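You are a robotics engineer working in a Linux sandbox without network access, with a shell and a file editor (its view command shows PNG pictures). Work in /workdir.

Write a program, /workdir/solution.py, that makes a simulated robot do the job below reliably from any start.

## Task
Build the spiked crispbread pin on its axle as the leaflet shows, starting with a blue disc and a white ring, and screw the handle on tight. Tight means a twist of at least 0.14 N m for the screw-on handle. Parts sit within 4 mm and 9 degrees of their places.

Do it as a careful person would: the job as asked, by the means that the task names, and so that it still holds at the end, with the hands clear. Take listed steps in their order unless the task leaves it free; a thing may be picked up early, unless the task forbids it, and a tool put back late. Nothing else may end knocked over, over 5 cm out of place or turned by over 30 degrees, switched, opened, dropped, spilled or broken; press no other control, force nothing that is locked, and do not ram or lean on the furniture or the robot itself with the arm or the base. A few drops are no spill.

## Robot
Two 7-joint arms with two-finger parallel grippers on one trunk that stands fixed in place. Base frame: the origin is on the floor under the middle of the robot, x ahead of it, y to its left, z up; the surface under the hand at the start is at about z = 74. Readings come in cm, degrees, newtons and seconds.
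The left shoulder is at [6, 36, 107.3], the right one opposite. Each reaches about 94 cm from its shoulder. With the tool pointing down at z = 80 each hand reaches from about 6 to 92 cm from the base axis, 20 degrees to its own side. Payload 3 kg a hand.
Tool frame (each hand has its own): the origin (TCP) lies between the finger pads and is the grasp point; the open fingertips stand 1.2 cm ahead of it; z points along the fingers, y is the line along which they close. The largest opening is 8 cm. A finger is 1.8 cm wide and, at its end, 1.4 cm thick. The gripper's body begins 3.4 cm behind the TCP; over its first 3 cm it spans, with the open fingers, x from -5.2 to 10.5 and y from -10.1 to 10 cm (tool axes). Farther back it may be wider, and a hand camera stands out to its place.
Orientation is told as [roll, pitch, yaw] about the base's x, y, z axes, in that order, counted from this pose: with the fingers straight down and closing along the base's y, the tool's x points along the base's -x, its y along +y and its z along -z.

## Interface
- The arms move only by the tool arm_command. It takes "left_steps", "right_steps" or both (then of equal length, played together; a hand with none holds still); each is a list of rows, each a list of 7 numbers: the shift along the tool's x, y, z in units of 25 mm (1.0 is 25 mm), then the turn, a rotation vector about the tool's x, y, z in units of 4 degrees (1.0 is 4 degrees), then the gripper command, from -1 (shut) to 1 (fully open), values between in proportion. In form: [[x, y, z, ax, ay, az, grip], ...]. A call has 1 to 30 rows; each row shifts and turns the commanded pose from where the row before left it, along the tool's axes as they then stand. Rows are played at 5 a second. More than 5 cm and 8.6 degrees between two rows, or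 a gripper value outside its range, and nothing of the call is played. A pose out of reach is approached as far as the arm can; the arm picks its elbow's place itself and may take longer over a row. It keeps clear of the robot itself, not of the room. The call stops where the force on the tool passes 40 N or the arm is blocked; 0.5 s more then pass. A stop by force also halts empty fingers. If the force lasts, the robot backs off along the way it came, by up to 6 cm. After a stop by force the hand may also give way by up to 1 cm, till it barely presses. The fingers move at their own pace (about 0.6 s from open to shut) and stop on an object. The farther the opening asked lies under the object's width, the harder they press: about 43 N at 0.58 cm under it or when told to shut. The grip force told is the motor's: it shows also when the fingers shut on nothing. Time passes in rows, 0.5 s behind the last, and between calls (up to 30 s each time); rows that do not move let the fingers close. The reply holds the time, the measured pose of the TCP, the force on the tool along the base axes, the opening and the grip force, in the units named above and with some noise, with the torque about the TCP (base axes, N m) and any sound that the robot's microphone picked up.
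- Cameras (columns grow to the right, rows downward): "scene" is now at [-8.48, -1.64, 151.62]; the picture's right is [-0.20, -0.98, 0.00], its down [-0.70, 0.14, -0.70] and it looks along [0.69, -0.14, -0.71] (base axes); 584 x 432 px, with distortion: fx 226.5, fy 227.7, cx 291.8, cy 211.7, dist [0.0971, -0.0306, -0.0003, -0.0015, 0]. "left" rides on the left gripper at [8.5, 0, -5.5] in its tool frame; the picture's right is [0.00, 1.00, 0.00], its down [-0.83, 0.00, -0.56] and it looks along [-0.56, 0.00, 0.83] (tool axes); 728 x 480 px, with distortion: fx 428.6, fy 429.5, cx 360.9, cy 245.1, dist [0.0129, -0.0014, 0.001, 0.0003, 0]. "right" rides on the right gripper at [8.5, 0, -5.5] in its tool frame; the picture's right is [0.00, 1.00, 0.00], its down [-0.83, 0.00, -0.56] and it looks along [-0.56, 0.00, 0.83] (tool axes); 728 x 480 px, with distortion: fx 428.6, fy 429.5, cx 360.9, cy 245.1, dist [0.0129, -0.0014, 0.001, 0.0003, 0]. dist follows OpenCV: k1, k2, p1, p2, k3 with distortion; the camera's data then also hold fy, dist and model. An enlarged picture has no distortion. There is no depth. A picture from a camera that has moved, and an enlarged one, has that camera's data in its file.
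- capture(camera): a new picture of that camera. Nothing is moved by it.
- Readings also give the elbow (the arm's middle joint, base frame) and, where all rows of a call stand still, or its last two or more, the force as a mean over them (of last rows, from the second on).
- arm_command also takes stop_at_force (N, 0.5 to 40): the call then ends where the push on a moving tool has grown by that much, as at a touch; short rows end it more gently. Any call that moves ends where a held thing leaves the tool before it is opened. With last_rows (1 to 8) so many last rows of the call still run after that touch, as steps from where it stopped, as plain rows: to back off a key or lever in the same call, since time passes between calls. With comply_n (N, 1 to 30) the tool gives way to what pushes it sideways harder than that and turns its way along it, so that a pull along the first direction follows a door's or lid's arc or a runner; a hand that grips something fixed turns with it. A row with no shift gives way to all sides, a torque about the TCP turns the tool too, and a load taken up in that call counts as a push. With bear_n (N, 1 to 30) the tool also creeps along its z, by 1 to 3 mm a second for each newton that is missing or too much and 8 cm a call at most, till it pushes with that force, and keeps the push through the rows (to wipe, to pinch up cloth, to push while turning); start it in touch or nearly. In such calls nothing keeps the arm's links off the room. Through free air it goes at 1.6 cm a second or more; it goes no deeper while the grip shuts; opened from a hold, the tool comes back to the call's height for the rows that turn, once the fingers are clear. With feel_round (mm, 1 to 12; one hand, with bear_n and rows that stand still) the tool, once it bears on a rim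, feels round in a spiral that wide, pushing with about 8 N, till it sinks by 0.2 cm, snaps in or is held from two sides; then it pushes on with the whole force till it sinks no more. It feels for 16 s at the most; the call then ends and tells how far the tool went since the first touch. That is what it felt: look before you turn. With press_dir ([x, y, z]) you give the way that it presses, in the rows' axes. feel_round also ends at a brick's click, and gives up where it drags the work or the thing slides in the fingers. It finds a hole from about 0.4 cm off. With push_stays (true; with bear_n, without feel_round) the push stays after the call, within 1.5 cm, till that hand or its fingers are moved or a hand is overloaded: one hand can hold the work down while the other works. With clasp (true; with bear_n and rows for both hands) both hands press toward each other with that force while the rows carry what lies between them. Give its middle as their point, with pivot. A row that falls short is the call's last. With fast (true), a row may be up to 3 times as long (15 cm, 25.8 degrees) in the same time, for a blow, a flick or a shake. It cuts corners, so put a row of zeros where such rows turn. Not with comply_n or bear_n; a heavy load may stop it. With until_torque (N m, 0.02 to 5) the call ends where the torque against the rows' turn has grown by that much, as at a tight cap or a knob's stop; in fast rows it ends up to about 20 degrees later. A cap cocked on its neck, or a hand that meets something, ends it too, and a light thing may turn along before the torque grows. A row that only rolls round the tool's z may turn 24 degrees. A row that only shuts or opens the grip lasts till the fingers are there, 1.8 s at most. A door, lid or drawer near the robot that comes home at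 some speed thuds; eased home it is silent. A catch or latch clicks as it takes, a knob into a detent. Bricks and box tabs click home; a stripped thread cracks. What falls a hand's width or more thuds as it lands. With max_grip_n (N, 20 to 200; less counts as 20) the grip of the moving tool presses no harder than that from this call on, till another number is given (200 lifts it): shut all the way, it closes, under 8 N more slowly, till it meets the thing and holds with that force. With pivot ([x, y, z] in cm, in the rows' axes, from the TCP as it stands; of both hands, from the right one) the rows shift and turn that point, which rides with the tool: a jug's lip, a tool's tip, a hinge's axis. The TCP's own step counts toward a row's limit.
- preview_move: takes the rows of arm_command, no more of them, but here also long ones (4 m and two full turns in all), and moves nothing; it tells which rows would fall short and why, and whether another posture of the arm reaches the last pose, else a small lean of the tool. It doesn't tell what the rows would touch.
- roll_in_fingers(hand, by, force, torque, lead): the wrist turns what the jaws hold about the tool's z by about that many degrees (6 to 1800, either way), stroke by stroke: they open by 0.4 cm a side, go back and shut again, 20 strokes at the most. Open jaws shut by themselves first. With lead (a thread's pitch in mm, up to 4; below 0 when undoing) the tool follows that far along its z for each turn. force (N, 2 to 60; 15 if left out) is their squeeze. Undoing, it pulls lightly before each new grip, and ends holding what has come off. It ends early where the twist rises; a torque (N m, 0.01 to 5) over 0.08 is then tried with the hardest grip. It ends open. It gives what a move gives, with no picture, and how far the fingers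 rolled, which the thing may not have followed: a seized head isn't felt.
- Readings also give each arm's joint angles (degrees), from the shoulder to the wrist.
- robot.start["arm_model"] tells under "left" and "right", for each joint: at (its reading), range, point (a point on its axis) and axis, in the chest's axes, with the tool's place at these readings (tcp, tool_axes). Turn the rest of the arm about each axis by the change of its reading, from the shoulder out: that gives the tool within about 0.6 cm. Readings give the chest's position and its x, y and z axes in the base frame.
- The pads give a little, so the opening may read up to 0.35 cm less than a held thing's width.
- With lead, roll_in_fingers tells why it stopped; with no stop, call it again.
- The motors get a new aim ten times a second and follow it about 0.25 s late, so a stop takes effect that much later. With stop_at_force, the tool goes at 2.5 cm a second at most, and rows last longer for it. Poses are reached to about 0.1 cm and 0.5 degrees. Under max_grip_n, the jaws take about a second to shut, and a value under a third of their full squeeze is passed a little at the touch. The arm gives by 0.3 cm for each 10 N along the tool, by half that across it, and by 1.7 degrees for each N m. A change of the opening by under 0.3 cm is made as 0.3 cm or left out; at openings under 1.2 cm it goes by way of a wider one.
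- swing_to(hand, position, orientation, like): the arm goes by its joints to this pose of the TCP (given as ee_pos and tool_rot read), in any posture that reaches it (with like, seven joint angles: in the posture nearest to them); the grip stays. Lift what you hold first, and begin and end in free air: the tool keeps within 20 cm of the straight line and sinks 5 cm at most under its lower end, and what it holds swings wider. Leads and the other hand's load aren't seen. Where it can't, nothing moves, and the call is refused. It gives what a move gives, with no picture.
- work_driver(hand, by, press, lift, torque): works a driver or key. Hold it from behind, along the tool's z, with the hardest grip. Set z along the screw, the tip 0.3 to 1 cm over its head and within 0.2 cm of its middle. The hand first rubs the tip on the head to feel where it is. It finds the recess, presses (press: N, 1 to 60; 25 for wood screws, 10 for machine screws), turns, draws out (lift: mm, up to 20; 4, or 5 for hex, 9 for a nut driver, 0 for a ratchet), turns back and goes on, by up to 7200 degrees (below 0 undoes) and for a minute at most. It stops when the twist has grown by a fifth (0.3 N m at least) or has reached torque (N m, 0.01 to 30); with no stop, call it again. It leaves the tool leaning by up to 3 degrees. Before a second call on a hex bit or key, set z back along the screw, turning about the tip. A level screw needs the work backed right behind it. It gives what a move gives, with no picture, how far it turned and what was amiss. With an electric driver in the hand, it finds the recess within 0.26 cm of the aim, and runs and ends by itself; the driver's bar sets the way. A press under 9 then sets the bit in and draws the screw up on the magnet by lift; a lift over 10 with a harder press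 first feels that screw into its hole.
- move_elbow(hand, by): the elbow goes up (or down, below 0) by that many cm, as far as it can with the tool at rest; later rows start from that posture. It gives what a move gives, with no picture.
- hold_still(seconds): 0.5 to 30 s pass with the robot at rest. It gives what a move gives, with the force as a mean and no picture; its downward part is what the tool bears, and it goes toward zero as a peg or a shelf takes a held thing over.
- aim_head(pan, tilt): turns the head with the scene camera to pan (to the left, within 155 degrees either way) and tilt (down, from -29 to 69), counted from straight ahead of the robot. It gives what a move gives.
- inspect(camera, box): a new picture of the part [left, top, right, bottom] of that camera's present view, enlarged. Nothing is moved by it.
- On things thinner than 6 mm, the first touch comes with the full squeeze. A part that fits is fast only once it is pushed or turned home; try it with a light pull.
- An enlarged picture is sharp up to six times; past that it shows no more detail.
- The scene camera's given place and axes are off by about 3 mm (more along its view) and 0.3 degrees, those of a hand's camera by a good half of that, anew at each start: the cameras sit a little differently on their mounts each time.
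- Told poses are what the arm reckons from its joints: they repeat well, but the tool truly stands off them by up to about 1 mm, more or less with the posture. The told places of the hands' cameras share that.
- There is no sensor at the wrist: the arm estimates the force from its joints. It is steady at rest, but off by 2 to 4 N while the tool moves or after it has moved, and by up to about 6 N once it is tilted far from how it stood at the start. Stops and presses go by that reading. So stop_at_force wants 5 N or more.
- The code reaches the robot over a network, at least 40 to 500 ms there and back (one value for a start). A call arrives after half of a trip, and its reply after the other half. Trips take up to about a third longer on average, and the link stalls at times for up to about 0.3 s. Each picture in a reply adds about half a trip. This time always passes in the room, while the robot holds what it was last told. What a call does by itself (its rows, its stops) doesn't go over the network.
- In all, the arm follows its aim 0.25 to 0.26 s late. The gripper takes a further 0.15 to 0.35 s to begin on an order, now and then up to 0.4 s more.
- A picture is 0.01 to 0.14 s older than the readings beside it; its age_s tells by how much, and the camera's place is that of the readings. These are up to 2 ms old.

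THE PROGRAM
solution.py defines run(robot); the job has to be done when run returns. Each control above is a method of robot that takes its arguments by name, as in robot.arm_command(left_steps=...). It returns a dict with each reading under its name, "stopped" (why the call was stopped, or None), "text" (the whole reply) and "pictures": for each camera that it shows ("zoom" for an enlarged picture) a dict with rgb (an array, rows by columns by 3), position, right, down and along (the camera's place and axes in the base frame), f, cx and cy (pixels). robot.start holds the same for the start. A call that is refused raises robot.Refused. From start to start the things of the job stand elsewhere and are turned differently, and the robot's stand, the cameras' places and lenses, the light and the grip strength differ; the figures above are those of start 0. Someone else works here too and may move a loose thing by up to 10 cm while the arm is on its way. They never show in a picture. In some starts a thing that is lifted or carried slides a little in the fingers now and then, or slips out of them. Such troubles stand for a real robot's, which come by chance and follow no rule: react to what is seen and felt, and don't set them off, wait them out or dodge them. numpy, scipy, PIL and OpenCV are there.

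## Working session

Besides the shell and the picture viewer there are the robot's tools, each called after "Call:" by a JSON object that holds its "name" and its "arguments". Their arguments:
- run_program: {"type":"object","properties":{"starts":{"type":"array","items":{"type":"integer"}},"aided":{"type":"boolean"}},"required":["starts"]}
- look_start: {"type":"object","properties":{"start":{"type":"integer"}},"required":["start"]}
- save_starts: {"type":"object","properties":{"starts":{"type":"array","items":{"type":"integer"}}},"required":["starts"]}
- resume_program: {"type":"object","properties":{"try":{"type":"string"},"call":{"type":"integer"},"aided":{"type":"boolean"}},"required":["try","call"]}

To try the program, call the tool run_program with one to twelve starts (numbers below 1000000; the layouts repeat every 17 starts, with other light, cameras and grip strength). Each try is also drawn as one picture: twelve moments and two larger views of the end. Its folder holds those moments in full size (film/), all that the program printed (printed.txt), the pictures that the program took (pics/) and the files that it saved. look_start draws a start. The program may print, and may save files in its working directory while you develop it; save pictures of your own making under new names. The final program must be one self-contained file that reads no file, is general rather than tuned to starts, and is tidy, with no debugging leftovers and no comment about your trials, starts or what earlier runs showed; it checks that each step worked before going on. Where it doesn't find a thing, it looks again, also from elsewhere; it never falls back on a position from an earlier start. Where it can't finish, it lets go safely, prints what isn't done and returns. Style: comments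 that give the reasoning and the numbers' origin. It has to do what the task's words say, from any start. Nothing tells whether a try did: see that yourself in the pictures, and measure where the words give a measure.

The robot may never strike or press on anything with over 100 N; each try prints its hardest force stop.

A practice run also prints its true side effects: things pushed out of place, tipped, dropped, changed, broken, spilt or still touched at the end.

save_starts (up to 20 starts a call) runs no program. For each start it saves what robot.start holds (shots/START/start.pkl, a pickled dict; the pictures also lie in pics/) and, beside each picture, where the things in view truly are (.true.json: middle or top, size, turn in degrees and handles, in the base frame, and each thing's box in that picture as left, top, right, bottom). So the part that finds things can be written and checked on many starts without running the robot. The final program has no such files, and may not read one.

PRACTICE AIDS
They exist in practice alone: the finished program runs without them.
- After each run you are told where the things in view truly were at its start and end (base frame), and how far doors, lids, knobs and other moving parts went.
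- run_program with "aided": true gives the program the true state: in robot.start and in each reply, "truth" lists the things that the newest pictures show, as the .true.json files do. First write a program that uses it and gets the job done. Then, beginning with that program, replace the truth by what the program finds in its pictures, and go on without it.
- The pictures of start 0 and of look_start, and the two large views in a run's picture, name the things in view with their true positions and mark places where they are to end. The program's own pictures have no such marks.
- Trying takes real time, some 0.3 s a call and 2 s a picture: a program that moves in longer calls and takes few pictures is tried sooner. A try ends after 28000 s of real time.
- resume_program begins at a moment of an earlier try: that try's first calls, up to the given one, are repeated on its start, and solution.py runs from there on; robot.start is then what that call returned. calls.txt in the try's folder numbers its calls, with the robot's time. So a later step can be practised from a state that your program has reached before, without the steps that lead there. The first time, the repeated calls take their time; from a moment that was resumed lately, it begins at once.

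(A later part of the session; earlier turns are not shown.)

```bash
cd /workdir && cat dev/p1.py
```

```text
"""Builds the spiked crispbread pin on its axle and screws the handle on.

The hand cameras find the stand, the leaflet and the loose parts by fitting the
parts' outlines to the edges in the pictures. Each part is gripped from above,
measured in the fingers and threaded onto the axle. Parts that no upright hand
can get at are first dragged or carried into the open. The handle is stood on
its ferrule, taken again from above and screwed on in half turns.

Units: cm, degrees, N, N m. Places are in the base frame unless said otherwise.
"""
import copy
import itertools
from dataclasses import dataclass

import cv2
import numpy as np
from scipy import ndimage
from scipy.spatial.transform import Rotation

# ---------------------------------------------------------------- the job

# The leaflet's steps, from the collar upward; the handle follows.
ORDER = ["disc", "white", "spacer", "green", "spacer", "white", "spacer",
         "green", "spacer", "white", "spacer", "green", "disc"]
RINGS = ("white", "green")

# Sizes of the kit, measured in close-up pictures.
RADIUS = {"disc": 2.9, "spacer": 1.8, "white": 2.9, "green": 2.9, "handle": 1.6}
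THICK = {"disc": 0.9, "spacer": 0.9, "white": 1.1, "green": 1.1}
HUB = 2.1                                 # radius of a ring without its spikes
FIRST_SPIKE = {"white": 0, "green": 15}   # from a flat of the square hole; 12 spikes
HANDLE_LENGTH, HANDLE_FLATS, HANDLE_BROAD = 7.0, 2.0, 2.8
BLOCK = np.array([3.5, 4.0, 5.0])         # the stand's half depth, half width, height
TABS = np.array([1.2, 6.2, 0.6])          # its two bolted tabs, likewise
COLLAR_TOP, SHAFT_TOP, STUD_TOP = 7.75, 20.4, 22.0    # over the table
HANDLE_SINKS, HANDLE_TURNS = 0.6, 6       # it slips onto the stud so far, then follows the M6 thread
HANDLE_SEAT = STUD_TOP - HANDLE_SINKS - 0.1 * HANDLE_TURNS
LEAFLET_WIDTH, LEAFLET_HEIGHT, LEAFLET_LEAN = 42.0, 29.0, 0.32

TABLE = 74.0                              # given with the robot; felt anew at each grasp
WORK_AREA = (26, 100, -57, 57)            # x and y of the table top that the arms cover

# ---------------------------------------------------------------- poses

X, Y, Z = np.eye(3)
FINGERS_DOWN = np.diag([-1.0, 1.0, -1.0])   # the tool's axes at roll, pitch, yaw 0


def turn(axis, degrees):
    """Rotation matrix, or a stack of them for an array of angles."""
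    return Rotation.from_rotvec(np.multiply.outer(np.radians(degrees), axis)).as_matrix()


def tool_axes(yaw, tilt=0.0):
    """Fingers down, turned by yaw; a positive tilt raises the camera's side."""
    return turn(Z, yaw) @ turn(Y, tilt) @ FINGERS_DOWN


def times(matrices, vectors):
    return (matrices @ vectors[..., None])[..., 0]


def length(vectors):
    return np.linalg.norm(vectors, axis=-1)


def azimuth(vector):
    return np.degrees(np.arctan2(vector[..., 1], vector[..., 0]))


def wrap(angle, period):
    return (angle + period / 2) % period - period / 2


def grid(*axes):
    """All combinations of the given values, one flat array for each argument."""
    return [a.ravel() for a in np.meshgrid(*axes, indexing="ij")]


@dataclass
class Pose:
    p: np.ndarray
    R: np.ndarray

    def __call__(self, points):
        return points @ self.R.T + self.p

    def __matmul__(self, other):
        return Pose(self(other.p), self.R @ other.R)

    def __add__(self, shift):
        return Pose(self.p + shift, self.R)

    def inverse(self):
        return Pose(-self.p @ self.R, self.R.T)

    def turn_to(self, other):
        """Rotation vector (degrees, own axes) that leads to the other pose."""
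        return Rotation.from_matrix(self.R.T @ other.R).as_rotvec(degrees=True)

    def toward(self, other, share):
        rotation = Rotation.from_rotvec(share * self.turn_to(other), degrees=True)
        return Pose(self.p + share * (other.p - self.p), self.R @ rotation.as_matrix())


def tool_yaw(tool):
    return wrap(azimuth(tool.R[:, 1]) - 90, 360)


def level(x, y, z, yaw=0.0):
    return Pose(np.array([x, y, z], float), turn(Z, yaw))

# ---------------------------------------------------------------- shapes


@dataclass
class Shape:
    solids: list            # convex pieces, each as the points whose hull it is
    creases: list           # visible edges inside the silhouette, as chains of points
    stacked: bool = False   # pieces of unlike colour along z: the nearer shows against the farther

    def hides(self, one, other, eye):
        """Whether one piece covers the other's outline, seen from eye (shape's frame)."""
        gap = [abs(eye[2] - np.clip(eye[2], self.solids[i][:, 2].min(), self.solids[i][:, 2].max()))
               for i in (one, other)]
        return one != other and (not self.stacked or gap[0] < gap[1])


def circle(radius, z, count=48):
    a = np.linspace(0, 2 * np.pi, count + 1)
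    return np.stack([radius * np.cos(a), radius * np.sin(a), np.full_like(a, z)], 1)


def square(half, z):
    return np.array([[1, 1, 0], [-1, 1, 0], [-1, -1, 0], [1, -1, 0], [1, 1, 0]]) * half + z * Z


def cuboid(xs, ys, zs):
    return np.array(list(itertools.product(xs, ys, zs)), float)


def puck(radius, low, high, chamfer=0.07):
    return np.vstack([circle(radius - chamfer, low), circle(radius, low + chamfer),
                      circle(radius, high - chamfer), circle(radius - chamfer, high)])


def ring_shape(kind):
    cone = np.vstack([circle(0.36, 2.08, 12), circle(0.13, 2.88, 12)]) @ turn(Y, 90).T
    spikes = [cone @ turn(Z, FIRST_SPIKE[kind] + a).T for a in range(0, 360, 30)]
    return Shape([puck(HUB, -0.55, 0.55)] + spikes, [circle(HUB - 0.03, 0.52)])


def handle_shape():
    """Origin in the middle, z from the ferrule to the top, y across the flats."""
    def section(inset, z):
        corner = circle(0.65 - inset, z, 16)
        middles = cuboid((-0.75, 0.75), (-0.375, 0.375), (0,))
        return (corner + middles[:, None]).reshape(-1, 3)
    grip = np.vstack([section(0, -3.2), section(0, 3.1), section(0.2, 3.5)])
    return Shape([grip, puck(1.6, -3.5, -3.2, 0.04)], [], True)


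def finger_solids(width):
    """The two fingers in the tool frame, a little larger than they are."""
    inner = width / 2 - 0.05
    one = [cuboid((-0.95, 0.95), (inner, inner + 1.6), (-0.6, 1.15)),
           np.vstack([cuboid((-1, 1), (inner + 0.8, inner + 1.7), (-0.6,)),
                      cuboid((-1.2, 1.2), (inner + 0.8, inner + 3.2), (-3.4,))])]
    return one + [solid * [1, -1, 1] for solid in one]


def pad_shape(width):
    """The borders of the black finger pads that the hand's own camera sees."""
    one = [np.array(line) + width / 2 * Y for line in PAD_BORDERS]
    return Shape([], one + [line * [1, -1, 1] for line in one])


# Tool frame, y from the pad's face; the mean of what many hand cameras show.
PAD_BORDERS = [[(0.67, 1.00, 1.19), (0.67, 0.01, 1.16)],
               [(0.88, 0.99, 0.85), (0.88, 0.965, -0.50)],
               [(0.85, 0.835, -0.54), (-0.88, 0.85, -0.525), (-0.88, 0.015, -0.505), (-0.88, 0.02, 0.15)]]
SHAPES = {"disc": Shape([puck(2.9, -0.45, 0.45)], []),
          "spacer": Shape([puck(1.8, -0.45, 0.45)], []),
          "white": ring_shape("white"), "green": ring_shape("green"),
          "handle": handle_shape()}
SQUARE_HOLE = Shape([], [square(0.70, 0.55), square(0.55, 0.40)])
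BLOCK_TOP = square(BLOCK, 0) + BLOCK[2] * Z
STAND = Shape([BLOCK_TOP, puck(1.6, COLLAR_TOP - 0.3, COLLAR_TOP, 0.03),
               cuboid((-0.5, 0.5), (-0.5, 0.5), (COLLAR_TOP, SHAFT_TOP)),
               puck(0.3, SHAFT_TOP, STUD_TOP, 0.09)], [], True)

# ---------------------------------------------------------------- pictures


def inside(hull, points, margin):
    """Which points lie in the convex polygon grown by the margin (pixels)."""
    side = np.roll(hull, -1, 0) - hull
    outward = side[:, ::-1] * [1, -1] / np.maximum(length(side), 1e-9)[:, None]
    return (points @ outward.T - (hull * outward).sum(1)).max(1) < margin


class View:
    """An undistorted picture of a hand camera, with the camera's and the tool's pose."""

    def __init__(self, picture, told_mount, mount, width):
        self.tool = camera_pose(picture) @ told_mount.inverse()
        self.camera = self.tool @ mount
        self.width = width
        self.f = picture["f"]
        self.centre = np.array([picture["cx"], picture["cy"]])
        lens = np.array([[self.f, 0, self.centre[0]], [0, self.f, self.centre[1]], [0, 0, 1]])
        real = lens.copy()
        real[1, 1] = picture.get("fy", self.f)
        self.size = picture["rgb"].shape[1::-1]
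        maps = cv2.initUndistortRectifyMap(real, np.array(picture.get("dist", np.zeros(5))),
                                           None, lens, self.size, cv2.CV_32FC1)
        rgb = cv2.remap(picture["rgb"].astype(np.float32), *maps, cv2.INTER_LINEAR,
                        borderMode=cv2.BORDER_REPLICATE)
        # The table is grey and fills most of a picture: its colour is the colour cast.
        rgb = cv2.GaussianBlur(rgb, (0, 0), 0.7) + 4
        self.rgb = rgb / np.median(rgb / rgb.mean(2, keepdims=True), (0, 1))
        self.blinds = [self.blind(self.tool(solid)) for solid in finger_solids(width)]

    def without(self, solids):
        """The same view, blind also where these solids are."""
        view = copy.copy(self)
        view.blinds = self.blinds + [self.blind(solid) for solid in solids]
        return view

    def in_tool_frame(self):
        view = copy.copy(self)
        view.camera, view.tool = self.tool.inverse() @ self.camera, level(0, 0, 0)
        return view

    def area(self, hulls):
        mask = np.zeros(self.size[::-1], np.uint8)
        for hull in hulls:
            cv2.fillConvexPoly(mask, np.round(hull).astype(np.int32), 1)
        return mask

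    def depth(self, points):
        return np.maximum((points - self.camera.p) @ self.camera.R[:, 2], 0.5)

    def project(self, points):
        across = (points - self.camera.p) @ self.camera.R[:, :2]
        return self.centre + self.f * across / self.depth(points)[..., None]

    def hull(self, points):
        return cv2.convexHull(self.project(points).astype(np.float32))[:, 0]

    def blind(self, solid):
        """The solid's outline in the picture, and the depth from which on it hides things."""
        return self.hull(solid), self.depth(solid).min()

    def hidden(self):
        return self.area(hull for hull, _ in self.blinds)

    def shows(self, points):
        pixels = self.project(points)
        seen = ((pixels > 3) & (pixels < np.array(self.size) - 4)).all(1)
        for hull, depth in self.blinds:
            seen &= ~(inside(hull, pixels, 1) & (self.depth(points) > depth))
        return seen

    def sample(self, pixels):
        """Colours at a two-dimensional array of pixel places."""
        return cv2.remap(self.rgb, pixels.astype(np.float32), None, cv2.INTER_LINEAR,
                         borderMode=cv2.BORDER_REPLICATE)

    def outline(self, shape, pose, spacing=3.0):
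        """Points (shape's frame) on the edges in view, their normals in the picture,
        and the share of the whole outline that they make up."""
        chains = []
        for solid in shape.solids:
            corners = cv2.convexHull(self.project(pose(solid)).astype(np.float32), returnPoints=False)[:, 0]
            chains.append(solid[np.append(corners, corners[0])])
        hulls = [self.project(pose(chain[:-1])) for chain in chains]
        eye = pose.inverse()(self.camera.p)
        points, normals = [], []
        for index, chain in enumerate(chains + shape.creases):
            steps = np.diff(self.project(pose(chain)), axis=0)
            way = np.append(0, np.cumsum(length(steps) + 1e-9))
            at = np.arange(spacing / 2, min(way[-1], 3000), spacing)
            step = steps[np.searchsorted(way, at) - 1]
            spots = np.stack([np.interp(at, way, column) for column in chain.T], 1)
            free = np.ones(len(at), bool)
            if index < len(hulls):
                pixels = self.project(pose(spots))
                for other, hull in enumerate(hulls):
                    if shape.hides(other, index, eye):
                        free &= ~inside(hull, pixels, 1)
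            points.append(spots[free])
            normals.append((step[:, ::-1] * [1, -1] / length(step)[:, None])[free])
        points, normals = np.vstack(points), np.vstack(normals)
        seen = self.shows(pose(points))
        return points[seen], normals[seen], seen.sum() / max(len(seen), 1)

    def contrast(self, pixels, normals, offsets):
        """Colour change per pixel along the normals, relative to the brightness there."""
        places = pixels[:, None] + normals[:, None] * offsets[..., None]
        before, after = (self.sample(places + way * normals[:, None]) for way in (-0.75, 0.75))
        change = after - before
        grey = change.mean(2, keepdims=True)
        # Shadows change the brightness only, so a change of hue counts three times.
        size = length(grey + 3 * (change - grey)) / np.sqrt(3) / 1.5
        return size / (before.mean((1, 2))[:, None] + 20)


def camera_pose(picture):
    return Pose(np.array(picture["position"]),
                np.stack([picture["right"], picture["down"], picture["along"]], 1))


EDGE = 0.02     # contrast of an edge; grain and the table's marbling stay near 0.01
GOOD_FIT = 0.55     # share of an outline on edges: parts reach 0.65 to 1, the bare table 0.2


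def fit(views, shape, guess, play, reach=0.3):
    """Moves the shape's outline onto the nearest edges in the views.

    play: how far (cm along, degrees about the base axes) the pose may be off the
    guess; 0 holds it. reach: how far (cm) from the outline an edge is looked for.
    Returns the pose and how well it is borne out, from 0 to 1.
    """
    play = np.append(play[:3], np.radians(play[3:]))
    pose, moved = guess, np.zeros(6)
    for span in reach * np.array([1, 0.7, 0.45, 0.3, 0.2]):
        rows, gaps, weights = [], [], []
        for view in views:
            points, normals, _ = view.outline(shape, pose)
            if len(points) < 12:
                continue
            points = pose(points)
            pixels, scale = view.project(points), view.f / view.depth(points)
            steps = np.linspace(-1, 1, 25)
            limit = np.maximum(span * scale, 2.5)
            contrast = view.contrast(pixels, normals, limit[:, None] * steps)
            is_peak = (contrast[:, 1:-1] >= contrast[:, :-2]) & (contrast[:, 1:-1] > contrast[:, 2:])
            merit = is_peak * np.sqrt(contrast[:, 1:-1]) * (1 - 0.5 * steps[1:-1] ** 2)
            best = merit.argmax(1)
            found = merit.max(1) > 0
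            gaps.append(steps[best + 1] * limit / scale)
            weights.append(found * np.minimum(contrast[np.arange(len(best)), best + 1] / (2 * EDGE), 1) ** 2)
            slope = ((pixels - view.centre) * normals).sum(1) / view.f
            push = np.column_stack([normals, -slope]) @ view.camera.R.T
            rows.append(np.hstack([push, np.cross(points - pose.p, push)]) * play)
        if not rows:
            return guess, 0.0
        rows, gaps, weights = np.vstack(rows), np.hstack(gaps), np.hstack(weights)
        # Neighbouring edge points err alike, so all of them count as 40 of 0.3 mm each.
        weights = weights * 40 / len(weights) / 0.03 ** 2
        step = np.zeros(6)
        for _ in range(5):
            robust = weights / (1 + ((gaps - rows @ step) / (0.4 * span)) ** 2) ** 2
            step = np.linalg.solve((rows.T * robust) @ rows + np.eye(6), (rows.T * robust) @ gaps - moved)
        moved += step
        step *= play
        pose = Pose(pose.p + step[:3], Rotation.from_rotvec(step[3:]).as_matrix() @ pose.R)
    return pose, np.mean([support(view, shape, pose) for view in views])


def support(view, shape, pose):
    """Share of the outline in view that lies on an edge; 0 if most of it is hidden."""
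    points, normals, share = view.outline(shape, pose)
    if share < 0.35:
        return 0.0
    offsets = np.tile(np.arange(-4.0, 5), (len(points), 1))
    contrast = view.contrast(view.project(pose(points)), normals, offsets)
    on, beside = contrast[:, 3:6].max(1), contrast[:, [0, 1, 7, 8]].mean(1)
    return np.mean(np.clip((on - beside) / EDGE, 0, 1))


def best_fit(view, shape, guesses, play, reach=0.3, keep=3):
    """Fits from the few most promising guesses and returns the best result."""
    guesses = sorted(guesses, key=lambda guess: -support(view, shape, guess))[:keep]
    return max((fit([view], shape, guess, play, reach) for guess in guesses), key=lambda result: result[1])


def true_mount(view):
    """The camera's pose in the tool frame, from where it sees its own finger pads.

    The told mount is off by about 2 mm, more than a ring's spikes allow on the pads.
    """
    pads = pad_shape(view.width)
    corners = np.vstack(pads.creases).reshape(2, -1, 3)
    black = view.tool((0.85 * corners + 0.15 * corners.mean(1, keepdims=True)).reshape(-1, 3))
    shifts = np.stack(grid(*[np.linspace(-0.7, 0.7, 21)] * 3), 1)
    darkest = shifts[view.sample(view.project(black + shifts[:, None])).mean((1, 2)).argmin()]
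    unblinded = copy.copy(view)
    unblinded.blinds = []
    tool, quality = fit([unblinded], pads, view.tool + darkest, [0.5] * 3 + [0.25] * 3, 0.25)
    return tool.inverse() @ view.camera, quality

# ---------------------------------------------------------------- finding things


@dataclass(eq=False)
class Part:
    kind: str
    pose: Pose
    distance: float     # from the camera that placed it; nearer is truer


def colours(rgb):
    """Which pixels have each part's colour. The limits lie halfway between the logarithms
    of red/green and blue/green that the parts and the grey table show."""
    red, blue = np.log(rgb[..., 0] / rgb[..., 1]), np.log(rgb[..., 2] / rgb[..., 1])
    yellow = (red > 0) & (blue < -0.45 - 0.9 * red)
    return {"disc": (red < -0.15) & (blue > 0.12),
            "green": (red < -0.17) & (blue < -0.17),
            "white": (abs(red) < 0.15) & (abs(blue) < 0.2),
            "spacer": yellow,
            "wood": (red > 0.06) & (red - blue > 0.2) & ~yellow}


class Plan:
    """A view redrawn as seen from straight above, true to scale at the height z."""
    SCALE = 7       # pixels to the cm: four across the narrow end of a spike

    def __init__(self, view, z):
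        x, y = np.meshgrid(np.arange(*WORK_AREA[:2], 1 / self.SCALE),
                           np.arange(*WORK_AREA[2:], 1 / self.SCALE), indexing="ij")
        points = np.stack([x, y, np.full_like(x, z)], -1)
        pixels = view.project(points).astype(np.float32)
        seen = cv2.remap(1 - view.hidden(), pixels, None, cv2.INTER_NEAREST) & (view.depth(points) > 2)
        left, top, width, height = cv2.boundingRect(seen)
        cut = np.s_[top:top + max(height, 2), left:left + max(width, 2)]
        self.points, self.seen, self.rgb = points[cut], seen[cut] > 0, view.sample(pixels[cut])
        self.colours = {name: mask & self.seen for name, mask in colours(self.rgb).items()}

    def over_band(self, image, inner, outer, waves=0):
        """Mean over a ring round each place; with waves, of the pattern that repeats so often."""
        reach = int(outer * self.SCALE) + 1
        x, y = np.mgrid[-reach:reach + 1, -reach:reach + 1] / self.SCALE
        band = (np.hypot(x, y) >= inner) & (np.hypot(x, y) <= outer)
        if not waves:
            return cv2.filter2D(image.astype(np.float32), -1, band / band.sum())
        wave = np.exp(1j * waves * np.arctan2(y, x))
        kernel = band * (wave - wave[band].mean()) / band.sum()
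        return cv2.filter2D(image, -1, kernel.real) + 1j * cv2.filter2D(image, -1, kernel.imag)

    def peaks(self, score, least):
        score = score + 1e-4 * cv2.GaussianBlur(score, (0, 0), 3)
        top = (score == ndimage.maximum_filter(score, 2 * self.SCALE + 1)) & (score > least)
        return sorted(zip(*np.nonzero(top)), key=lambda place: -score[place])[:16]

    def wood_patches(self):
        """The points of each wood-coloured patch, with its area in square cm."""
        mask = cv2.morphologyEx(self.colours["wood"].astype(np.uint8), cv2.MORPH_OPEN, np.ones((5, 5)))
        count, labels = cv2.connectedComponents(mask)
        patches = [self.points[labels == label] for label in range(1, count)]
        return [(patch, len(patch) / self.SCALE ** 2) for patch in patches]


def has_colour(view, kind, pose):
    """Whether a part at this pose shows the colour of its kind; a flat one, on its top face."""
    if kind == "handle":
        return brown_match(view, pose) > 0.5
    face = pose(circle(1.4, THICK[kind] / 2))
    pixels = view.project(face[view.shows(face)])
    return len(pixels) > 10 and colours(view.sample(pixels[None]))[kind].mean() > 0.55


def turn_to_hole(view, pose):
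    """The spikes repeat every 30 degrees; the square hole tells which of three turns is true."""
    turns = [pose @ level(0, 0, 0, yaw) for yaw in (0, 30, 60)]
    return max(turns, key=lambda turned: hole_contrast(view, turned))


def hole_contrast(view, pose):
    points, normals, _ = view.outline(SQUARE_HOLE, pose, spacing=1.0)
    if not len(points):
        return 0.0
    offsets = np.tile([-1.0, 0, 1], (len(points), 1))
    return np.sqrt(view.contrast(view.project(pose(points)), normals, offsets)).mean()


def lying_handle(middle, heading, roll):
    """It rests on the ferrule's rim and its far end, so that end dips a little."""
    half_height = np.hypot(1.4 * np.cos(np.radians(roll)), 1.0 * np.sin(np.radians(roll)))
    dip = np.degrees((1.6 - half_height) / 6.3)
    return Pose(np.array([middle[0], middle[1], TABLE + (1.6 + half_height) / 2]),
                turn(Z, heading) @ turn(Y, 90 + dip) @ turn(Z, roll))


def is_standing(pose):
    return pose.R[2, 2] > 0.9


ON_TABLE = [1, 1, 0.05, 0, 0, 15]       # the play of a part that lies flat


def brown_match(view, pose):
    """Overlap of the brown in the picture with the handle's grip at this pose, 0 to 1.
    The grey ferrule leaves little of an edge on the grey table, but it covers the brown."""
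    shape = SHAPES["handle"]
    grip, ferrule = (view.area([view.hull(pose(solid))]) for solid in shape.solids)
    near = cv2.dilate(grip | ferrule, np.ones((15, 15))) > view.hidden()
    if shape.hides(1, 0, pose.inverse()(view.camera.p)):
        grip = grip > ferrule
    expected, brown = grip[near] > 0, colours(view.rgb[near])["wood"]
    return (expected & brown).sum() / max((expected | brown).sum(), 1)


def find_handle(view, patch):
    """Fits the handle to a brown patch: lying either way round and on any side, or standing."""
    middle = patch.mean(0)
    heading = azimuth(np.linalg.svd((patch - middle)[:, :2], full_matrices=False)[2][0])
    sight = middle - view.camera.p
    foot = view.camera.p + sight * (TABLE + 3.5 - view.camera.p[2]) / sight[2]
    ways = [lying_handle(middle, heading + end, roll) for end in (0, 180) for roll in (0, 90)]
    ways += [level(*foot, yaw) for yaw in (0, 60, 120)]
    results = []
    for way in ways:
        shifted = [way + shift * way.R[:, 2] * [1, 1, 0] for shift in (0, -0.6, -1.2)]
        pose = max(shifted, key=lambda guess: brown_match(view, guess))
        pose, _ = fit([view], SHAPES["handle"], pose, [1, 1, 0.05, 0, 0, 30], 0.8)
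        lean = 0 if is_standing(pose) else 2
        pose, quality = fit([view], SHAPES["handle"], pose, [1, 1, 0.1, lean, lean, 20])
        results.append((pose, quality, brown_match(view, pose)))
    pose, quality, _ = max(results, key=lambda result: result[1] + 2 * result[2])
    # A mere piece of it would fit in many ways.
    return pose, quality * (view.outline(SHAPES["handle"], pose)[2] > 0.6)


def find_parts(view):
    """The loose parts that the view shows on the table."""
    plan = Plan(view, TABLE + 0.7)
    found = []
    for kind in ("disc", "spacer"):
        radius, mask = RADIUS[kind], plan.colours[kind]
        score = plan.over_band(mask, 1.0, radius) - plan.over_band(mask, radius + 0.1, radius + 0.8)
        for place in plan.peaks(score, 0.4):
            guess = level(*plan.points[place][:2], TABLE + THICK[kind] / 2)
            found.append((kind, *fit([view], SHAPES[kind], guess, ON_TABLE[:5] + [0], 0.5)))

    # White differs too little from the table's sheen, so rings are found by their twelve spikes.
    logs = np.log(plan.rgb)
    for kind, image in (("white", logs.mean(2)), ("green", 2 * logs[..., 1] - logs[..., 0] - logs[..., 2])):
        spikes = plan.over_band(image, 2.25, 2.8, waves=12)
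        spread = plan.over_band(image ** 2, 2.25, 2.8) - plan.over_band(image, 2.25, 2.8) ** 2
        score = abs(spikes) / np.sqrt(spread + 0.002) * (plan.over_band(plan.colours[kind], 1, 1.9) > 0.7)
        for place in plan.peaks(score, 0.2):
            yaw = np.degrees(np.angle(spikes[place])) / 12 - FIRST_SPIKE[kind]
            guesses = [level(*plan.points[place][:2], TABLE + 0.55, yaw + half) for half in (0, 15)]
            pose, quality = best_fit(view, SHAPES[kind], guesses, ON_TABLE, keep=1)
            found.append((kind, turn_to_hole(view, pose), quality))

    found += [("handle", *find_handle(view, patch)) for patch, area in plan.wood_patches() if 7 < area < 45]
    parts = []
    for kind, pose, quality in sorted(found, key=lambda result: -result[2]):
        alone = all(length(pose.p - part.pose.p) > 2.5 for part in parts)
        if quality > GOOD_FIT and alone and has_colour(view, kind, pose):
            parts.append(Part(kind, pose, length(pose.p - view.camera.p)))
    return parts


def find_stand(view):
    """The stand's pose on the table and how well it fits; None if no block is in view."""
    results = []
    for patch, area in Plan(view, TABLE + BLOCK[2]).wood_patches():
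        if 25 < area < 130:
            guesses = [level(*(patch.mean(0)[:2] + shift), TABLE)
                       for shift in zip(*grid(*[np.arange(-3.5, 3.6, 0.35)] * 2))]
            results.append(best_fit(view, STAND, guesses, [1, 1, 0, 0, 0, 3], 0.5, keep=5))
    return max(results, key=lambda result: result[1], default=None)


def leaflet_face(across, up):
    """A point of the leaflet's face in its frame, whose origin is the middle of its foot."""
    return np.stack([LEAFLET_LEAN * up, across, up], -1)


def find_leaflet(views, stand):
    """Where the bright sheet begins: along its foot and up the lower parts of its sides."""
    half = LEAFLET_WIDTH / 2
    along, up = np.linspace(-half + 1, half - 1, 21), np.linspace(1, 8, 8)
    rim = np.vstack([leaflet_face(along, 0 * along), leaflet_face(0 * up - half, up), leaflet_face(0 * up + half, up)])
    inward = np.vstack([leaflet_face(0 * along, 1 + 0 * along), np.tile(Y, (8, 1)), np.tile(-Y, (8, 1))])
    best = np.array([stand.p[0] + 23, stand.p[1], 0])
    for spans, counts in (((14, 24, 12), (41, 49, 13)), ((1, 1.5, 2), (11, 11, 9))):
        tries = best + np.stack(grid(*[np.linspace(-s, s, n) for s, n in zip(spans, counts)]), 1)
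        axes, feet = turn(Z, tries[:, 2]), np.column_stack([tries[:, :2], np.full(len(tries), TABLE)])
        total, seen_count = 0, 0
        for view in views:
            bright, seen = [], True
            for depth in (0.3, 1.2, 2.0, -0.4, -1.2, -2.0):
                pixels = view.project(feet[:, None] + (rim + depth * inward) @ axes.transpose(0, 2, 1))
                bright.append(np.log(view.sample(pixels).max(2)))
                seen = seen & ((pixels > 0) & (pixels < view.size)).all(2)
            step = np.minimum(bright[0], np.max(bright[1:3], 0)) - np.max(bright[3:], 0)
            total, seen_count = total + (np.clip(step / 0.2, 0, 1) * seen).sum(1), seen_count + seen.sum(1)
        best = tries[total.argmax()]
    return level(*best[:2], TABLE, best[2]), total.max() / max(seen_count[total.argmax()], 1)


def stand_solids(stand, stack_top):
    solids = [cuboid(*zip(-BLOCK * [1, 1, 0] - 0.3, BLOCK + 0.3)), puck(0.9, 0, STUD_TOP + 0.3),
              puck(3.2, COLLAR_TOP - 0.5, stack_top - TABLE + 0.3)]
    return [stand(solid) for solid in solids]


def leaflet_solid(leaflet):
    return leaflet(leaflet_face(*grid([-LEAFLET_WIDTH / 2, LEAFLET_WIDTH / 2], [-0.3, 12])))
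```

```bash
cd /workdir && cat dev/p2.py
```

```text
# ---------------------------------------------------------------- the arms and the room

# The arm as spheres, checked against pictures of it. The wrist's: (toward the robot's
# middle, back along the forearm, radius). The others: (x, y, z in the tool frame, radius),
# a finger's y counted from its pad.
WRIST_SPHERES = [(-1, 0, 5), (2.5, 0, 5.3), (5.5, 0, 5.3), (8.3, 0, 5.2), (9, 6, 4.2),
                 (9, 10, 3.7), (8, 14, 3.7), (5, 18, 5), (0, 22, 6), (0, 28, 6)]
HAND_SPHERES = ([(0, 0, -back, 4.7) for back in (12, 15, 18, 21, 24)]
                + [(0, y, z, r) for y in np.linspace(-8.3, 8.3, 9) for z, r in ((-5.6, 2.4), (-8.6, 2.8))]
                + [(-3.8, 0, -5.9, 2.1), (-3.8, 0, -7.6, 2.1), (9.2, 0, -6.4, 1.8), (6.5, 0, -7.8, 1.2),
                   (0, 7.2, -12.5, 3.2), (0, -7.2, -12.5, 3.2)])
FINGER_SPHERES = ([(x, 0.7, z, 0.75) for x in (-0.3, 0.3) for z in (0.45, -0.4)]
                  + [(0, 1.6, -1.8, 1.1), (0, 2, -3, 1.1)])
BODY = np.s_[..., :len(WRIST_SPHERES) + len(HAND_SPHERES)]
SWIVELS = (0, 25, -25, 50)      # third joint: swings the elbow, and the thick wrist with it

FINGER_TIP = 1.2                # ahead of the TCP
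TRAVEL = TABLE + 31             # TCP height of swings: what it holds stays over the stud
HOVER = 7.0                     # there the camera's axis meets the tool's
HANDLE_DEPTH = 1.1              # TCP over an upright handle's middle: its top ends 1 cm short of the palm
LEAST_ROOM, ROOMY = 0.5, 3.0    # clearance that will just do, and that is plenty


class Arm:
    """Kinematics of one arm. Every method takes a whole batch of postures."""

    def __init__(self, name, start):
        model = start["arm_model"][name]
        chest = Pose(np.array(start["chest position"]), np.array(start["chest axes"]).T)
        self.side = 1 if name == "left" else -1
        self.zero, self.limits = np.array(model["at"]), np.array(model["range"])
        self.points, self.axes = chest(np.array(model["point"])), np.array(model["axis"]) @ chest.R.T
        self.axes /= length(self.axes)[:, None]
        axes = Rotation.from_matrix(np.array(model["tool_axes"]).T).as_matrix()
        self.tool = chest @ Pose(np.array(model["tcp"]), axes)
        self.shoulder = self.points[0]

    def forward(self, q):
        """TCP, tool axes, and a point on and the direction of each joint's axis."""
        R, shift = np.tile(np.eye(3), (len(q), 1, 1)), np.zeros((len(q), 3))
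        points, axes = [], []
        for i in range(7):
            points.append(R @ self.points[i] + shift)
            axes.append(R @ self.axes[i])
            R = R @ turn(self.axes[i], q[:, i] - self.zero[i])
            shift = points[-1] - R @ self.points[i]
        return R @ self.tool.p + shift, R @ self.tool.R, np.stack(points, 1), np.stack(axes, 1)

    def solve(self, p, R, q, rounds=4, free=np.ones(7)):
        """The postures nearest to q that reach the poses, and which of them the joints allow."""
        for _ in range(rounds):
            tcp, axes, points, lines = self.forward(q)
            twist = Rotation.from_matrix(R @ axes.transpose(0, 2, 1)).as_rotvec()
            error = np.hstack([(p - tcp) / 100, 0.3 * twist])
            effect = np.concatenate([np.cross(lines, tcp[:, None] - points) / 100, 0.3 * lines], 2) * free[:, None]
            damped = effect.transpose(0, 2, 1) @ effect + 1e-5 * np.eye(6)
            step = np.degrees(times(effect, np.linalg.solve(damped, error[..., None])[..., 0]))
            q = q + step / np.maximum(1, abs(step).max(1, keepdims=True) / 25)
            q[:, 3] = np.maximum(q[:, 3], 30)       # the elbow is straight at about 27 degrees
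        allowed = ((q > self.limits[:, 0] + 6) & (q < self.limits[:, 1] - 6)).all(1) & (q[:, 3] > 36)
        return q, allowed & (length(error) < 1e-3)

    def posture(self, p, R, swivel):
        """Elbow-up postures for the poses, with the third joint at swivel."""
        q = np.tile([0, 35.0, 0, 85, 0, 60, 0], (len(p), 1))
        heading = -self.side * azimuth(p - self.shoulder)
        yaw = azimuth(R[:, :, 1]) - 90
        middle = self.limits[6].mean()
        q[:, 0], q[:, 2] = heading - 0.7 * swivel, swivel
        q[:, 6] = middle + wrap(heading + self.side * yaw - middle, 360)
        free = np.array([1, 1, 0, 1, 1, 1, 1])
        q, _ = self.solve(p, R, q, 11, free)
        q[:, 6] = middle + wrap(q[:, 6] - middle, 360)
        q, allowed = self.solve(p, R, q, 2, free)
        return q, allowed & (self.side * p[:, 1] > -20)     # the other arm is parked beyond that

    def spheres(self, q, width):
        tcp, axes, points, lines = self.forward(q)
        wrist, inward = points[:, 5], -self.side * lines[:, 5]
        back = lines[:, 4] * np.sign((lines[:, 4] * (points[:, 3] - wrist)).sum(1))[:, None]
        on_wrist = np.stack([wrist + a * inward + b * back for a, b, _ in WRIST_SPHERES], 1)
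        on_tool = np.array(HAND_SPHERES + [(x, way * (width / 2 + y), z, r)
                                           for way in (-1, 1) for x, y, z, r in FINGER_SPHERES])
        centres = np.concatenate([on_wrist, tcp[:, None] + on_tool[:, :3] @ axes.transpose(0, 2, 1)], 1)
        return centres, np.append([r for _, _, r in WRIST_SPHERES], on_tool[:, 3])


def outside(*gaps):
    """Signed distance to a solid, from the signed distances to its pairs of faces."""
    gaps = np.stack(gaps, -1)
    return length(np.maximum(gaps, 0)) + np.minimum(gaps.max(-1), 0)


def footprint(kind, pose):
    """Middles of the upright cylinders of RADIUS[kind] that cover a part, and its top."""
    if kind == "handle":
        return pose(np.outer([-3, -1, 1, 2.5], Z)), pose.p[2] + 1.6 + 2 * abs(pose.R[2, 2])
    return pose.p[None], pose.p[2] + THICK[kind] / 2


class Room:
    """What is known of the things on the table."""

    def __init__(self):
        self.stand = self.leaflet = None
        self.stack_top = TABLE + COLLAR_TOP
        self.parts = []

    def to_fixtures(self, points):
        """Distance to the stand with what is on it, and to the leaflet."""
        x, y, z = np.moveaxis(self.stand.inverse()(points), -1, 0)
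        r, top = np.hypot(x, y), self.stack_top - TABLE
        gaps = [outside(abs(x) - a, abs(y) - b, z - c) for a, b, c in (BLOCK, TABS)]
        gaps += [outside(r - 0.7, z - STUD_TOP), outside(r - 1.6, z - COLLAR_TOP),
                 outside(r - 2.9, z - top, COLLAR_TOP - z) + 99 * (top < COLLAR_TOP + 0.1)]
        x, y, z = np.moveaxis(self.leaflet.inverse()(points), -1, 0)
        gaps.append(outside((LEAFLET_LEAN * z - x) / np.hypot(1, LEAFLET_LEAN),
                            abs(y) - LEAFLET_WIDTH / 2, z - LEAFLET_HEIGHT))
        return np.min(gaps, 0)

    def to_parts(self, points, but):
        gap = np.full(points.shape[:-1], 99.0)
        for part in self.parts:
            if part is not but:
                middles, top = footprint(part.kind, part.pose)
                for middle in middles:
                    gap = np.minimum(gap, outside(length((points - middle)[..., :2]) - RADIUS[part.kind],
                                                  points[..., 2] - top))
        return gap

    def clearance(self, arm, q, width, but=None):
        """Room round each posture. Loose parts are light and seen closely, so their gap counts double."""
        centres, radii = arm.spheres(q, width)
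        gap = np.minimum(self.to_fixtures(centres) - radii, 2 * (self.to_parts(centres, but) - radii))
        over_table = (centres[..., 2] - radii)[BODY].min(1) > TABLE + 0.5
        return np.where(over_table, np.minimum(gap.min(1), ROOMY), -1)

    def rate(self, arm, p, R, width, but):
        """Tries each tool pose with each swivel: pose index, posture and clearance of those that reach."""
        index, swivel = grid(np.flatnonzero(length((p - arm.shoulder)[:, :2]) < 94), SWIVELS)
        if not len(index):
            return index, np.zeros((0, 7)), np.zeros(0)
        q, allowed = arm.posture(p[index], R[index], swivel)
        room = np.where(allowed, self.clearance(arm, q, width, but), -1)
        return index[room > LEAST_ROOM], q[room > LEAST_ROOM], room[room > LEAST_ROOM]

    def follow(self, arm, q, shift, width, but):
        """Postures after a straight move of the tool, and the least clearance on the way."""
        p, R = arm.forward(q)[:2]
        room = np.full(len(q), ROOMY)
        for share in np.linspace(0, 1, int(length(shift).max() / 2.5) + 2)[1:]:
            q, allowed = arm.solve(p + share * shift, R, q)
            room = np.minimum(room, np.where(allowed, self.clearance(arm, q, width, but), -1))
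        return q, room

    def way_up(self, arm, q, width, but):
        """Leaves the table straight up; beyond HOVER it may draw in toward the shoulder,
        as the reach is shorter up there. Returns the postures at the top and the clearance."""
        q, low_room = self.follow(arm, q, HOVER * Z, width, but)
        p = arm.forward(q)[0]
        inward = (arm.shoulder - p) * [1, 1, 0]
        rise = np.outer(np.maximum(TRAVEL - p[:, 2], 0), Z)
        straight, room = self.follow(arm, q, rise, width, but)
        drawn_in, other_room = self.follow(arm, q, rise + 6 * inward / length(inward)[:, None], width, but)
        better = other_room > room + 0.2
        return np.where(better[:, None], drawn_in, straight), np.minimum(low_room, np.where(better, other_room, room))

    def swing_room(self, arm, q_from, q_to, width):
        """Clearance of a swing that turns all joints evenly, for the arm and what it may hold."""
        q = np.linspace(q_from, q_to, 25)
        held = arm.forward(q)[0] - 3 * Z
        return min(self.clearance(arm, q, width).min(), self.to_fixtures(held).min() - 3)

    def hide_fixtures(self, view):
        return view.without(stand_solids(self.stand, self.stack_top) + [leaflet_solid(self.leaflet)])

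    def note(self, view):
        """Takes over the parts that the view shows and forgets those that it should show but doesn't."""
        view = self.hide_fixtures(view)
        seen = []
        for new in find_parts(view):
            known = [part for part in self.parts if length(part.pose.p - new.pose.p) < 2.5]
            same = next((part for part in known if part.kind == new.kind), None)
            if same and (new.distance < same.distance + 10 or length(same.pose.p - new.pose.p) > 0.8):
                same.pose, same.distance = new.pose, new.distance
            seen.append(same or new)
            self.parts = [part for part in self.parts if part not in known] + seen[-1:]
        self.parts = [part for part in self.parts if part in seen
                      or not view.shows(circle(RADIUS[part.kind], 0) + part.pose.p).all()]
        return seen

# ---------------------------------------------------------------- planning


@dataclass
class Way:
    """How a hand gets down to a pose: it swings to the entry posture, then moves straight."""
    hand: "Hand"
    goal: Pose
    entry: np.ndarray
    room: float
    merit: float
    shift: np.ndarray = None    # of a drag


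def strain(q):
    """Cost of a posture, in cm of clearance: a swivelled elbow, a nearly straight or folded one,
    or a straight wrist, where its two rolling joints line up and spin."""
    elbow = np.clip((50 - q[:, 3]) / 30, 0, 1) + np.clip((q[:, 3] - 145) / 10, 0, 1)
    return abs(q[:, 2]) / 100 + elbow + np.clip((18 - abs(q[:, 5])) / 12, 0, 1.5)


def find_way(room, hands, p, R, cost, width, but=None):
    """The best way to one of the tool poses, or None."""
    ways = []
    for hand in hands:
        index, q, gap = room.rate(hand.arm, p, R, width, but)
        price = cost[index] + strain(q) + length(p[index] - hand.arm.shoulder) / 100
        best = np.argsort(price - gap)[:24]
        if len(best):
            entry, up_gap = room.way_up(hand.arm, q[best], width, but)
            for i, top, least in zip(best, entry, np.minimum(gap[best], up_gap)):
                if least > LEAST_ROOM:
                    ways.append(Way(hand, Pose(p[index[i]], R[index[i]]), top, least, least - price[i]))
    return max(ways, key=lambda way: way.merit, default=None)


def has_spin(kind):
    """Whether its turn about its own axis shows."""
    return kind in RINGS + ("handle",)


def opening(kind):
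    """Wide enough for a part seen 3 mm wrong, narrow enough to get between its neighbours."""
    return 4.6 if kind == "handle" else 2 * RADIUS[kind] + 1.2


def tip_drop(tilt):
    """How far the fingertips' rounded corners (0.65 cm from their middle) reach under the TCP."""
    return 0.95 * np.cos(np.radians(tilt)) + 0.65 * abs(np.sin(np.radians(tilt))) + 0.25


def grasps(kind, pose, only_to_move=False):
    """Tool poses (points, axes, cost) from which the part can go on to the axle."""
    if kind != "handle":
        # A ring is held by two spikes on each pad, so the jaws close midway between spikes.
        yaw = np.arange(0, 360, 30) + azimuth(pose.R[:, 0]) + FIRST_SPIKE.get(kind, 0) + 15
        if kind not in RINGS:
            yaw = np.arange(0, 360, 15)
        p = np.tile([*pose.p[:2], TABLE + FINGER_TIP + 0.1], (len(yaw), 1))
        return p, tool_axes(yaw), abs(wrap(yaw, 360)) / 400
    if is_standing(pose):
        yaw = azimuth(pose.R[:, 0]) + np.array([0, 180])
        return np.tile(pose(HANDLE_DEPTH * Z), (2, 1)), tool_axes(yaw), abs(wrap(yaw, 360)) / 400
    # Taken at 45 degrees near its top, the handle stands upright with the tool at -45 degrees;
    # the hand's body and its camera then clear the table by about 1 cm.
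    end, tilt, along = grid([0], [45], [2.0])
    if only_to_move:
        end, tilt, along = grid([0, 180], [0, -15, 15, 30, 42], [0, -1.5, 1.5, 2.5])
    p = pose(np.outer(along, Z))
    p[:, 2] = np.maximum(p[:, 2], TABLE + tip_drop(tilt) + 0.2)
    return p, tool_axes(azimuth(pose.R[:, 2]) + end, tilt), abs(tilt) / 100 + abs(along) / 10


def ease_of_grasp(room, hands, kind, poses, but):
    """For each pose that the part might lie in, the clearance of its best grasp."""
    sets = [grasps(kind, pose) for pose in poses]
    owner = np.concatenate([np.full(len(p), i) for i, (p, _, _) in enumerate(sets)])
    p, R = (np.concatenate([one[k] for one in sets]) for k in (0, 1))
    ease = np.full(len(poses), -1.0)
    for hand in hands:
        index, q, gap = room.rate(hand.arm, p, R, opening(kind), but)
        np.maximum.at(ease, owner[index], gap - strain(q))
    return ease


def free_spots(room, but, count=8):
    """Places on the table, in easy reach, with the most room round them."""
    x, y = grid(np.arange(42, 70, 3), np.arange(-42, 43, 3))
    spots = np.stack([x, y, np.full(len(x), TABLE + 0.5)], 1)
    # Within 46 cm of a shoulder (at x 6, y 36) the arm folds so far that its elbow swings out.
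    spots = spots[np.hypot(x - 6, abs(y) - 36) > 46]
    gap = np.minimum(np.minimum(room.to_parts(spots, but), room.to_fixtures(spots) - 6), 13)
    merit = gap - length(spots - [52, 0, TABLE]) / 20
    chosen = []
    for i in np.argsort(-merit):
        if gap[i] > 4.5 and len(chosen) < count and all(length(spots[i] - spot) > 7 for spot in chosen):
            chosen.append(spots[i])
    return chosen


def drag_contacts(part):
    """Tool poses (points, axes, cost) that set one open finger on top of the part, and where on it."""
    yaw, tilt, finger = grid(np.arange(0, 360, 15), [0, -15, 15, 30, 42, 50], [-1, 1])
    # Rolled by 7 degrees, the idle finger passes 1.1 cm higher, over the other parts.
    R = tool_axes(yaw, tilt) @ turn(X, 7 * finger)
    corner = np.stack([-0.75 * np.sign(tilt), 5.2 * finger, np.full(len(yaw), 1.1)], 1)
    top = part.pose.p + (1.4 if part.kind == "handle" else THICK[part.kind] / 2) * Z
    # Between the hole and the rim of even the smallest part.
    offsets = np.zeros((1, 3)) if part.kind == "handle" else circle(1.3, 0, 8)[:-1]
    index, spot = grid(np.arange(len(yaw)), np.arange(len(offsets)))
    return (top - times(R, corner))[index] + offsets[spot], R[index], abs(tilt[index]) / 80, offsets[spot]


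def find_drag(room, goal_room, hands, part):
    """The best straight drag to where the part can be grasped in goal_room, or None."""
    heading, far = grid(np.arange(0, 360, 15), [4, 7, 10, 13, 17, 21])
    shifts = far[:, None] * turn(Z, heading)[:, :, 0]
    path = footprint(part.kind, part.pose)[0] + np.linspace(0.1, 1, 19)[:, None, None, None] * shifts[:, None]
    path[..., 2] = TABLE + 0.4
    to_fixtures = room.to_fixtures(path).min((0, 2)) - RADIUS[part.kind]
    to_parts = room.to_parts(path - 0.3 * Z, part).min((0, 2)) - RADIUS[part.kind]
    # Brushing another loose part aside does no harm, but is a last resort.
    cost = far / 15 + np.clip(0.5 - to_parts, 0, None) * 2
    if part.kind == "handle":
        cost += length(np.cross(shifts, part.pose.R[:, 2])) / far       # sideways it may roll over
    ease = ease_of_grasp(goal_room, hands, part.kind, [part.pose + shift for shift in shifts], part)
    # A drag that doesn't get there by itself must at least bring the part nearer to such a place.
    goals = np.vstack([shifts[ease > 1], (free_spots(room, part, 1) or [room.stand.p]) - part.pose.p])
    left = length(shifts[:, None] - goals).min(1)
    cost += np.where(ease > 1, (ROOMY - ease) / 2, 2 + left / 4)
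    possible = (to_fixtures > 0.3) & (to_parts > -1.2) & (left < length(goals).min() - 2)
    useful = sorted(np.flatnonzero(possible), key=lambda i: cost[i])[:16]
    p, R, contact_cost, offsets = drag_contacts(part)
    ways = []
    for hand in hands:
        index, q, gap = room.rate(hand.arm, p, R, 8, part)
        price = contact_cost[index] + strain(q)
        best = np.argsort(price - gap)[:150]
        if not len(best) or not useful:
            continue
        entry, up_gap = room.way_up(hand.arm, q[best], 8, part)
        for i in useful:
            end, drag_gap = room.follow(hand.arm, q[best], shifts[i], 8, part)
            least = np.min([gap[best], up_gap, drag_gap, room.follow(hand.arm, end, HOVER * Z, 8, part)[1]], 0)
            # A fingertip that slips soon drops off the leading edge; from behind it catches in the hole.
            leading = 0.4 * offsets[index[best]] @ shifts[i] / far[i]
            merit = np.where(least > LEAST_ROOM, least - price[best] - leading - cost[i], -np.inf)
            k = merit.argmax()
            if least[k] > LEAST_ROOM:
                goal = Pose(p[index[best[k]]], R[index[best[k]]])
                ways.append(Way(hand, goal, entry[k], least[k], merit[k], shifts[i]))
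    return max(ways, key=lambda way: way.merit, default=None)
```

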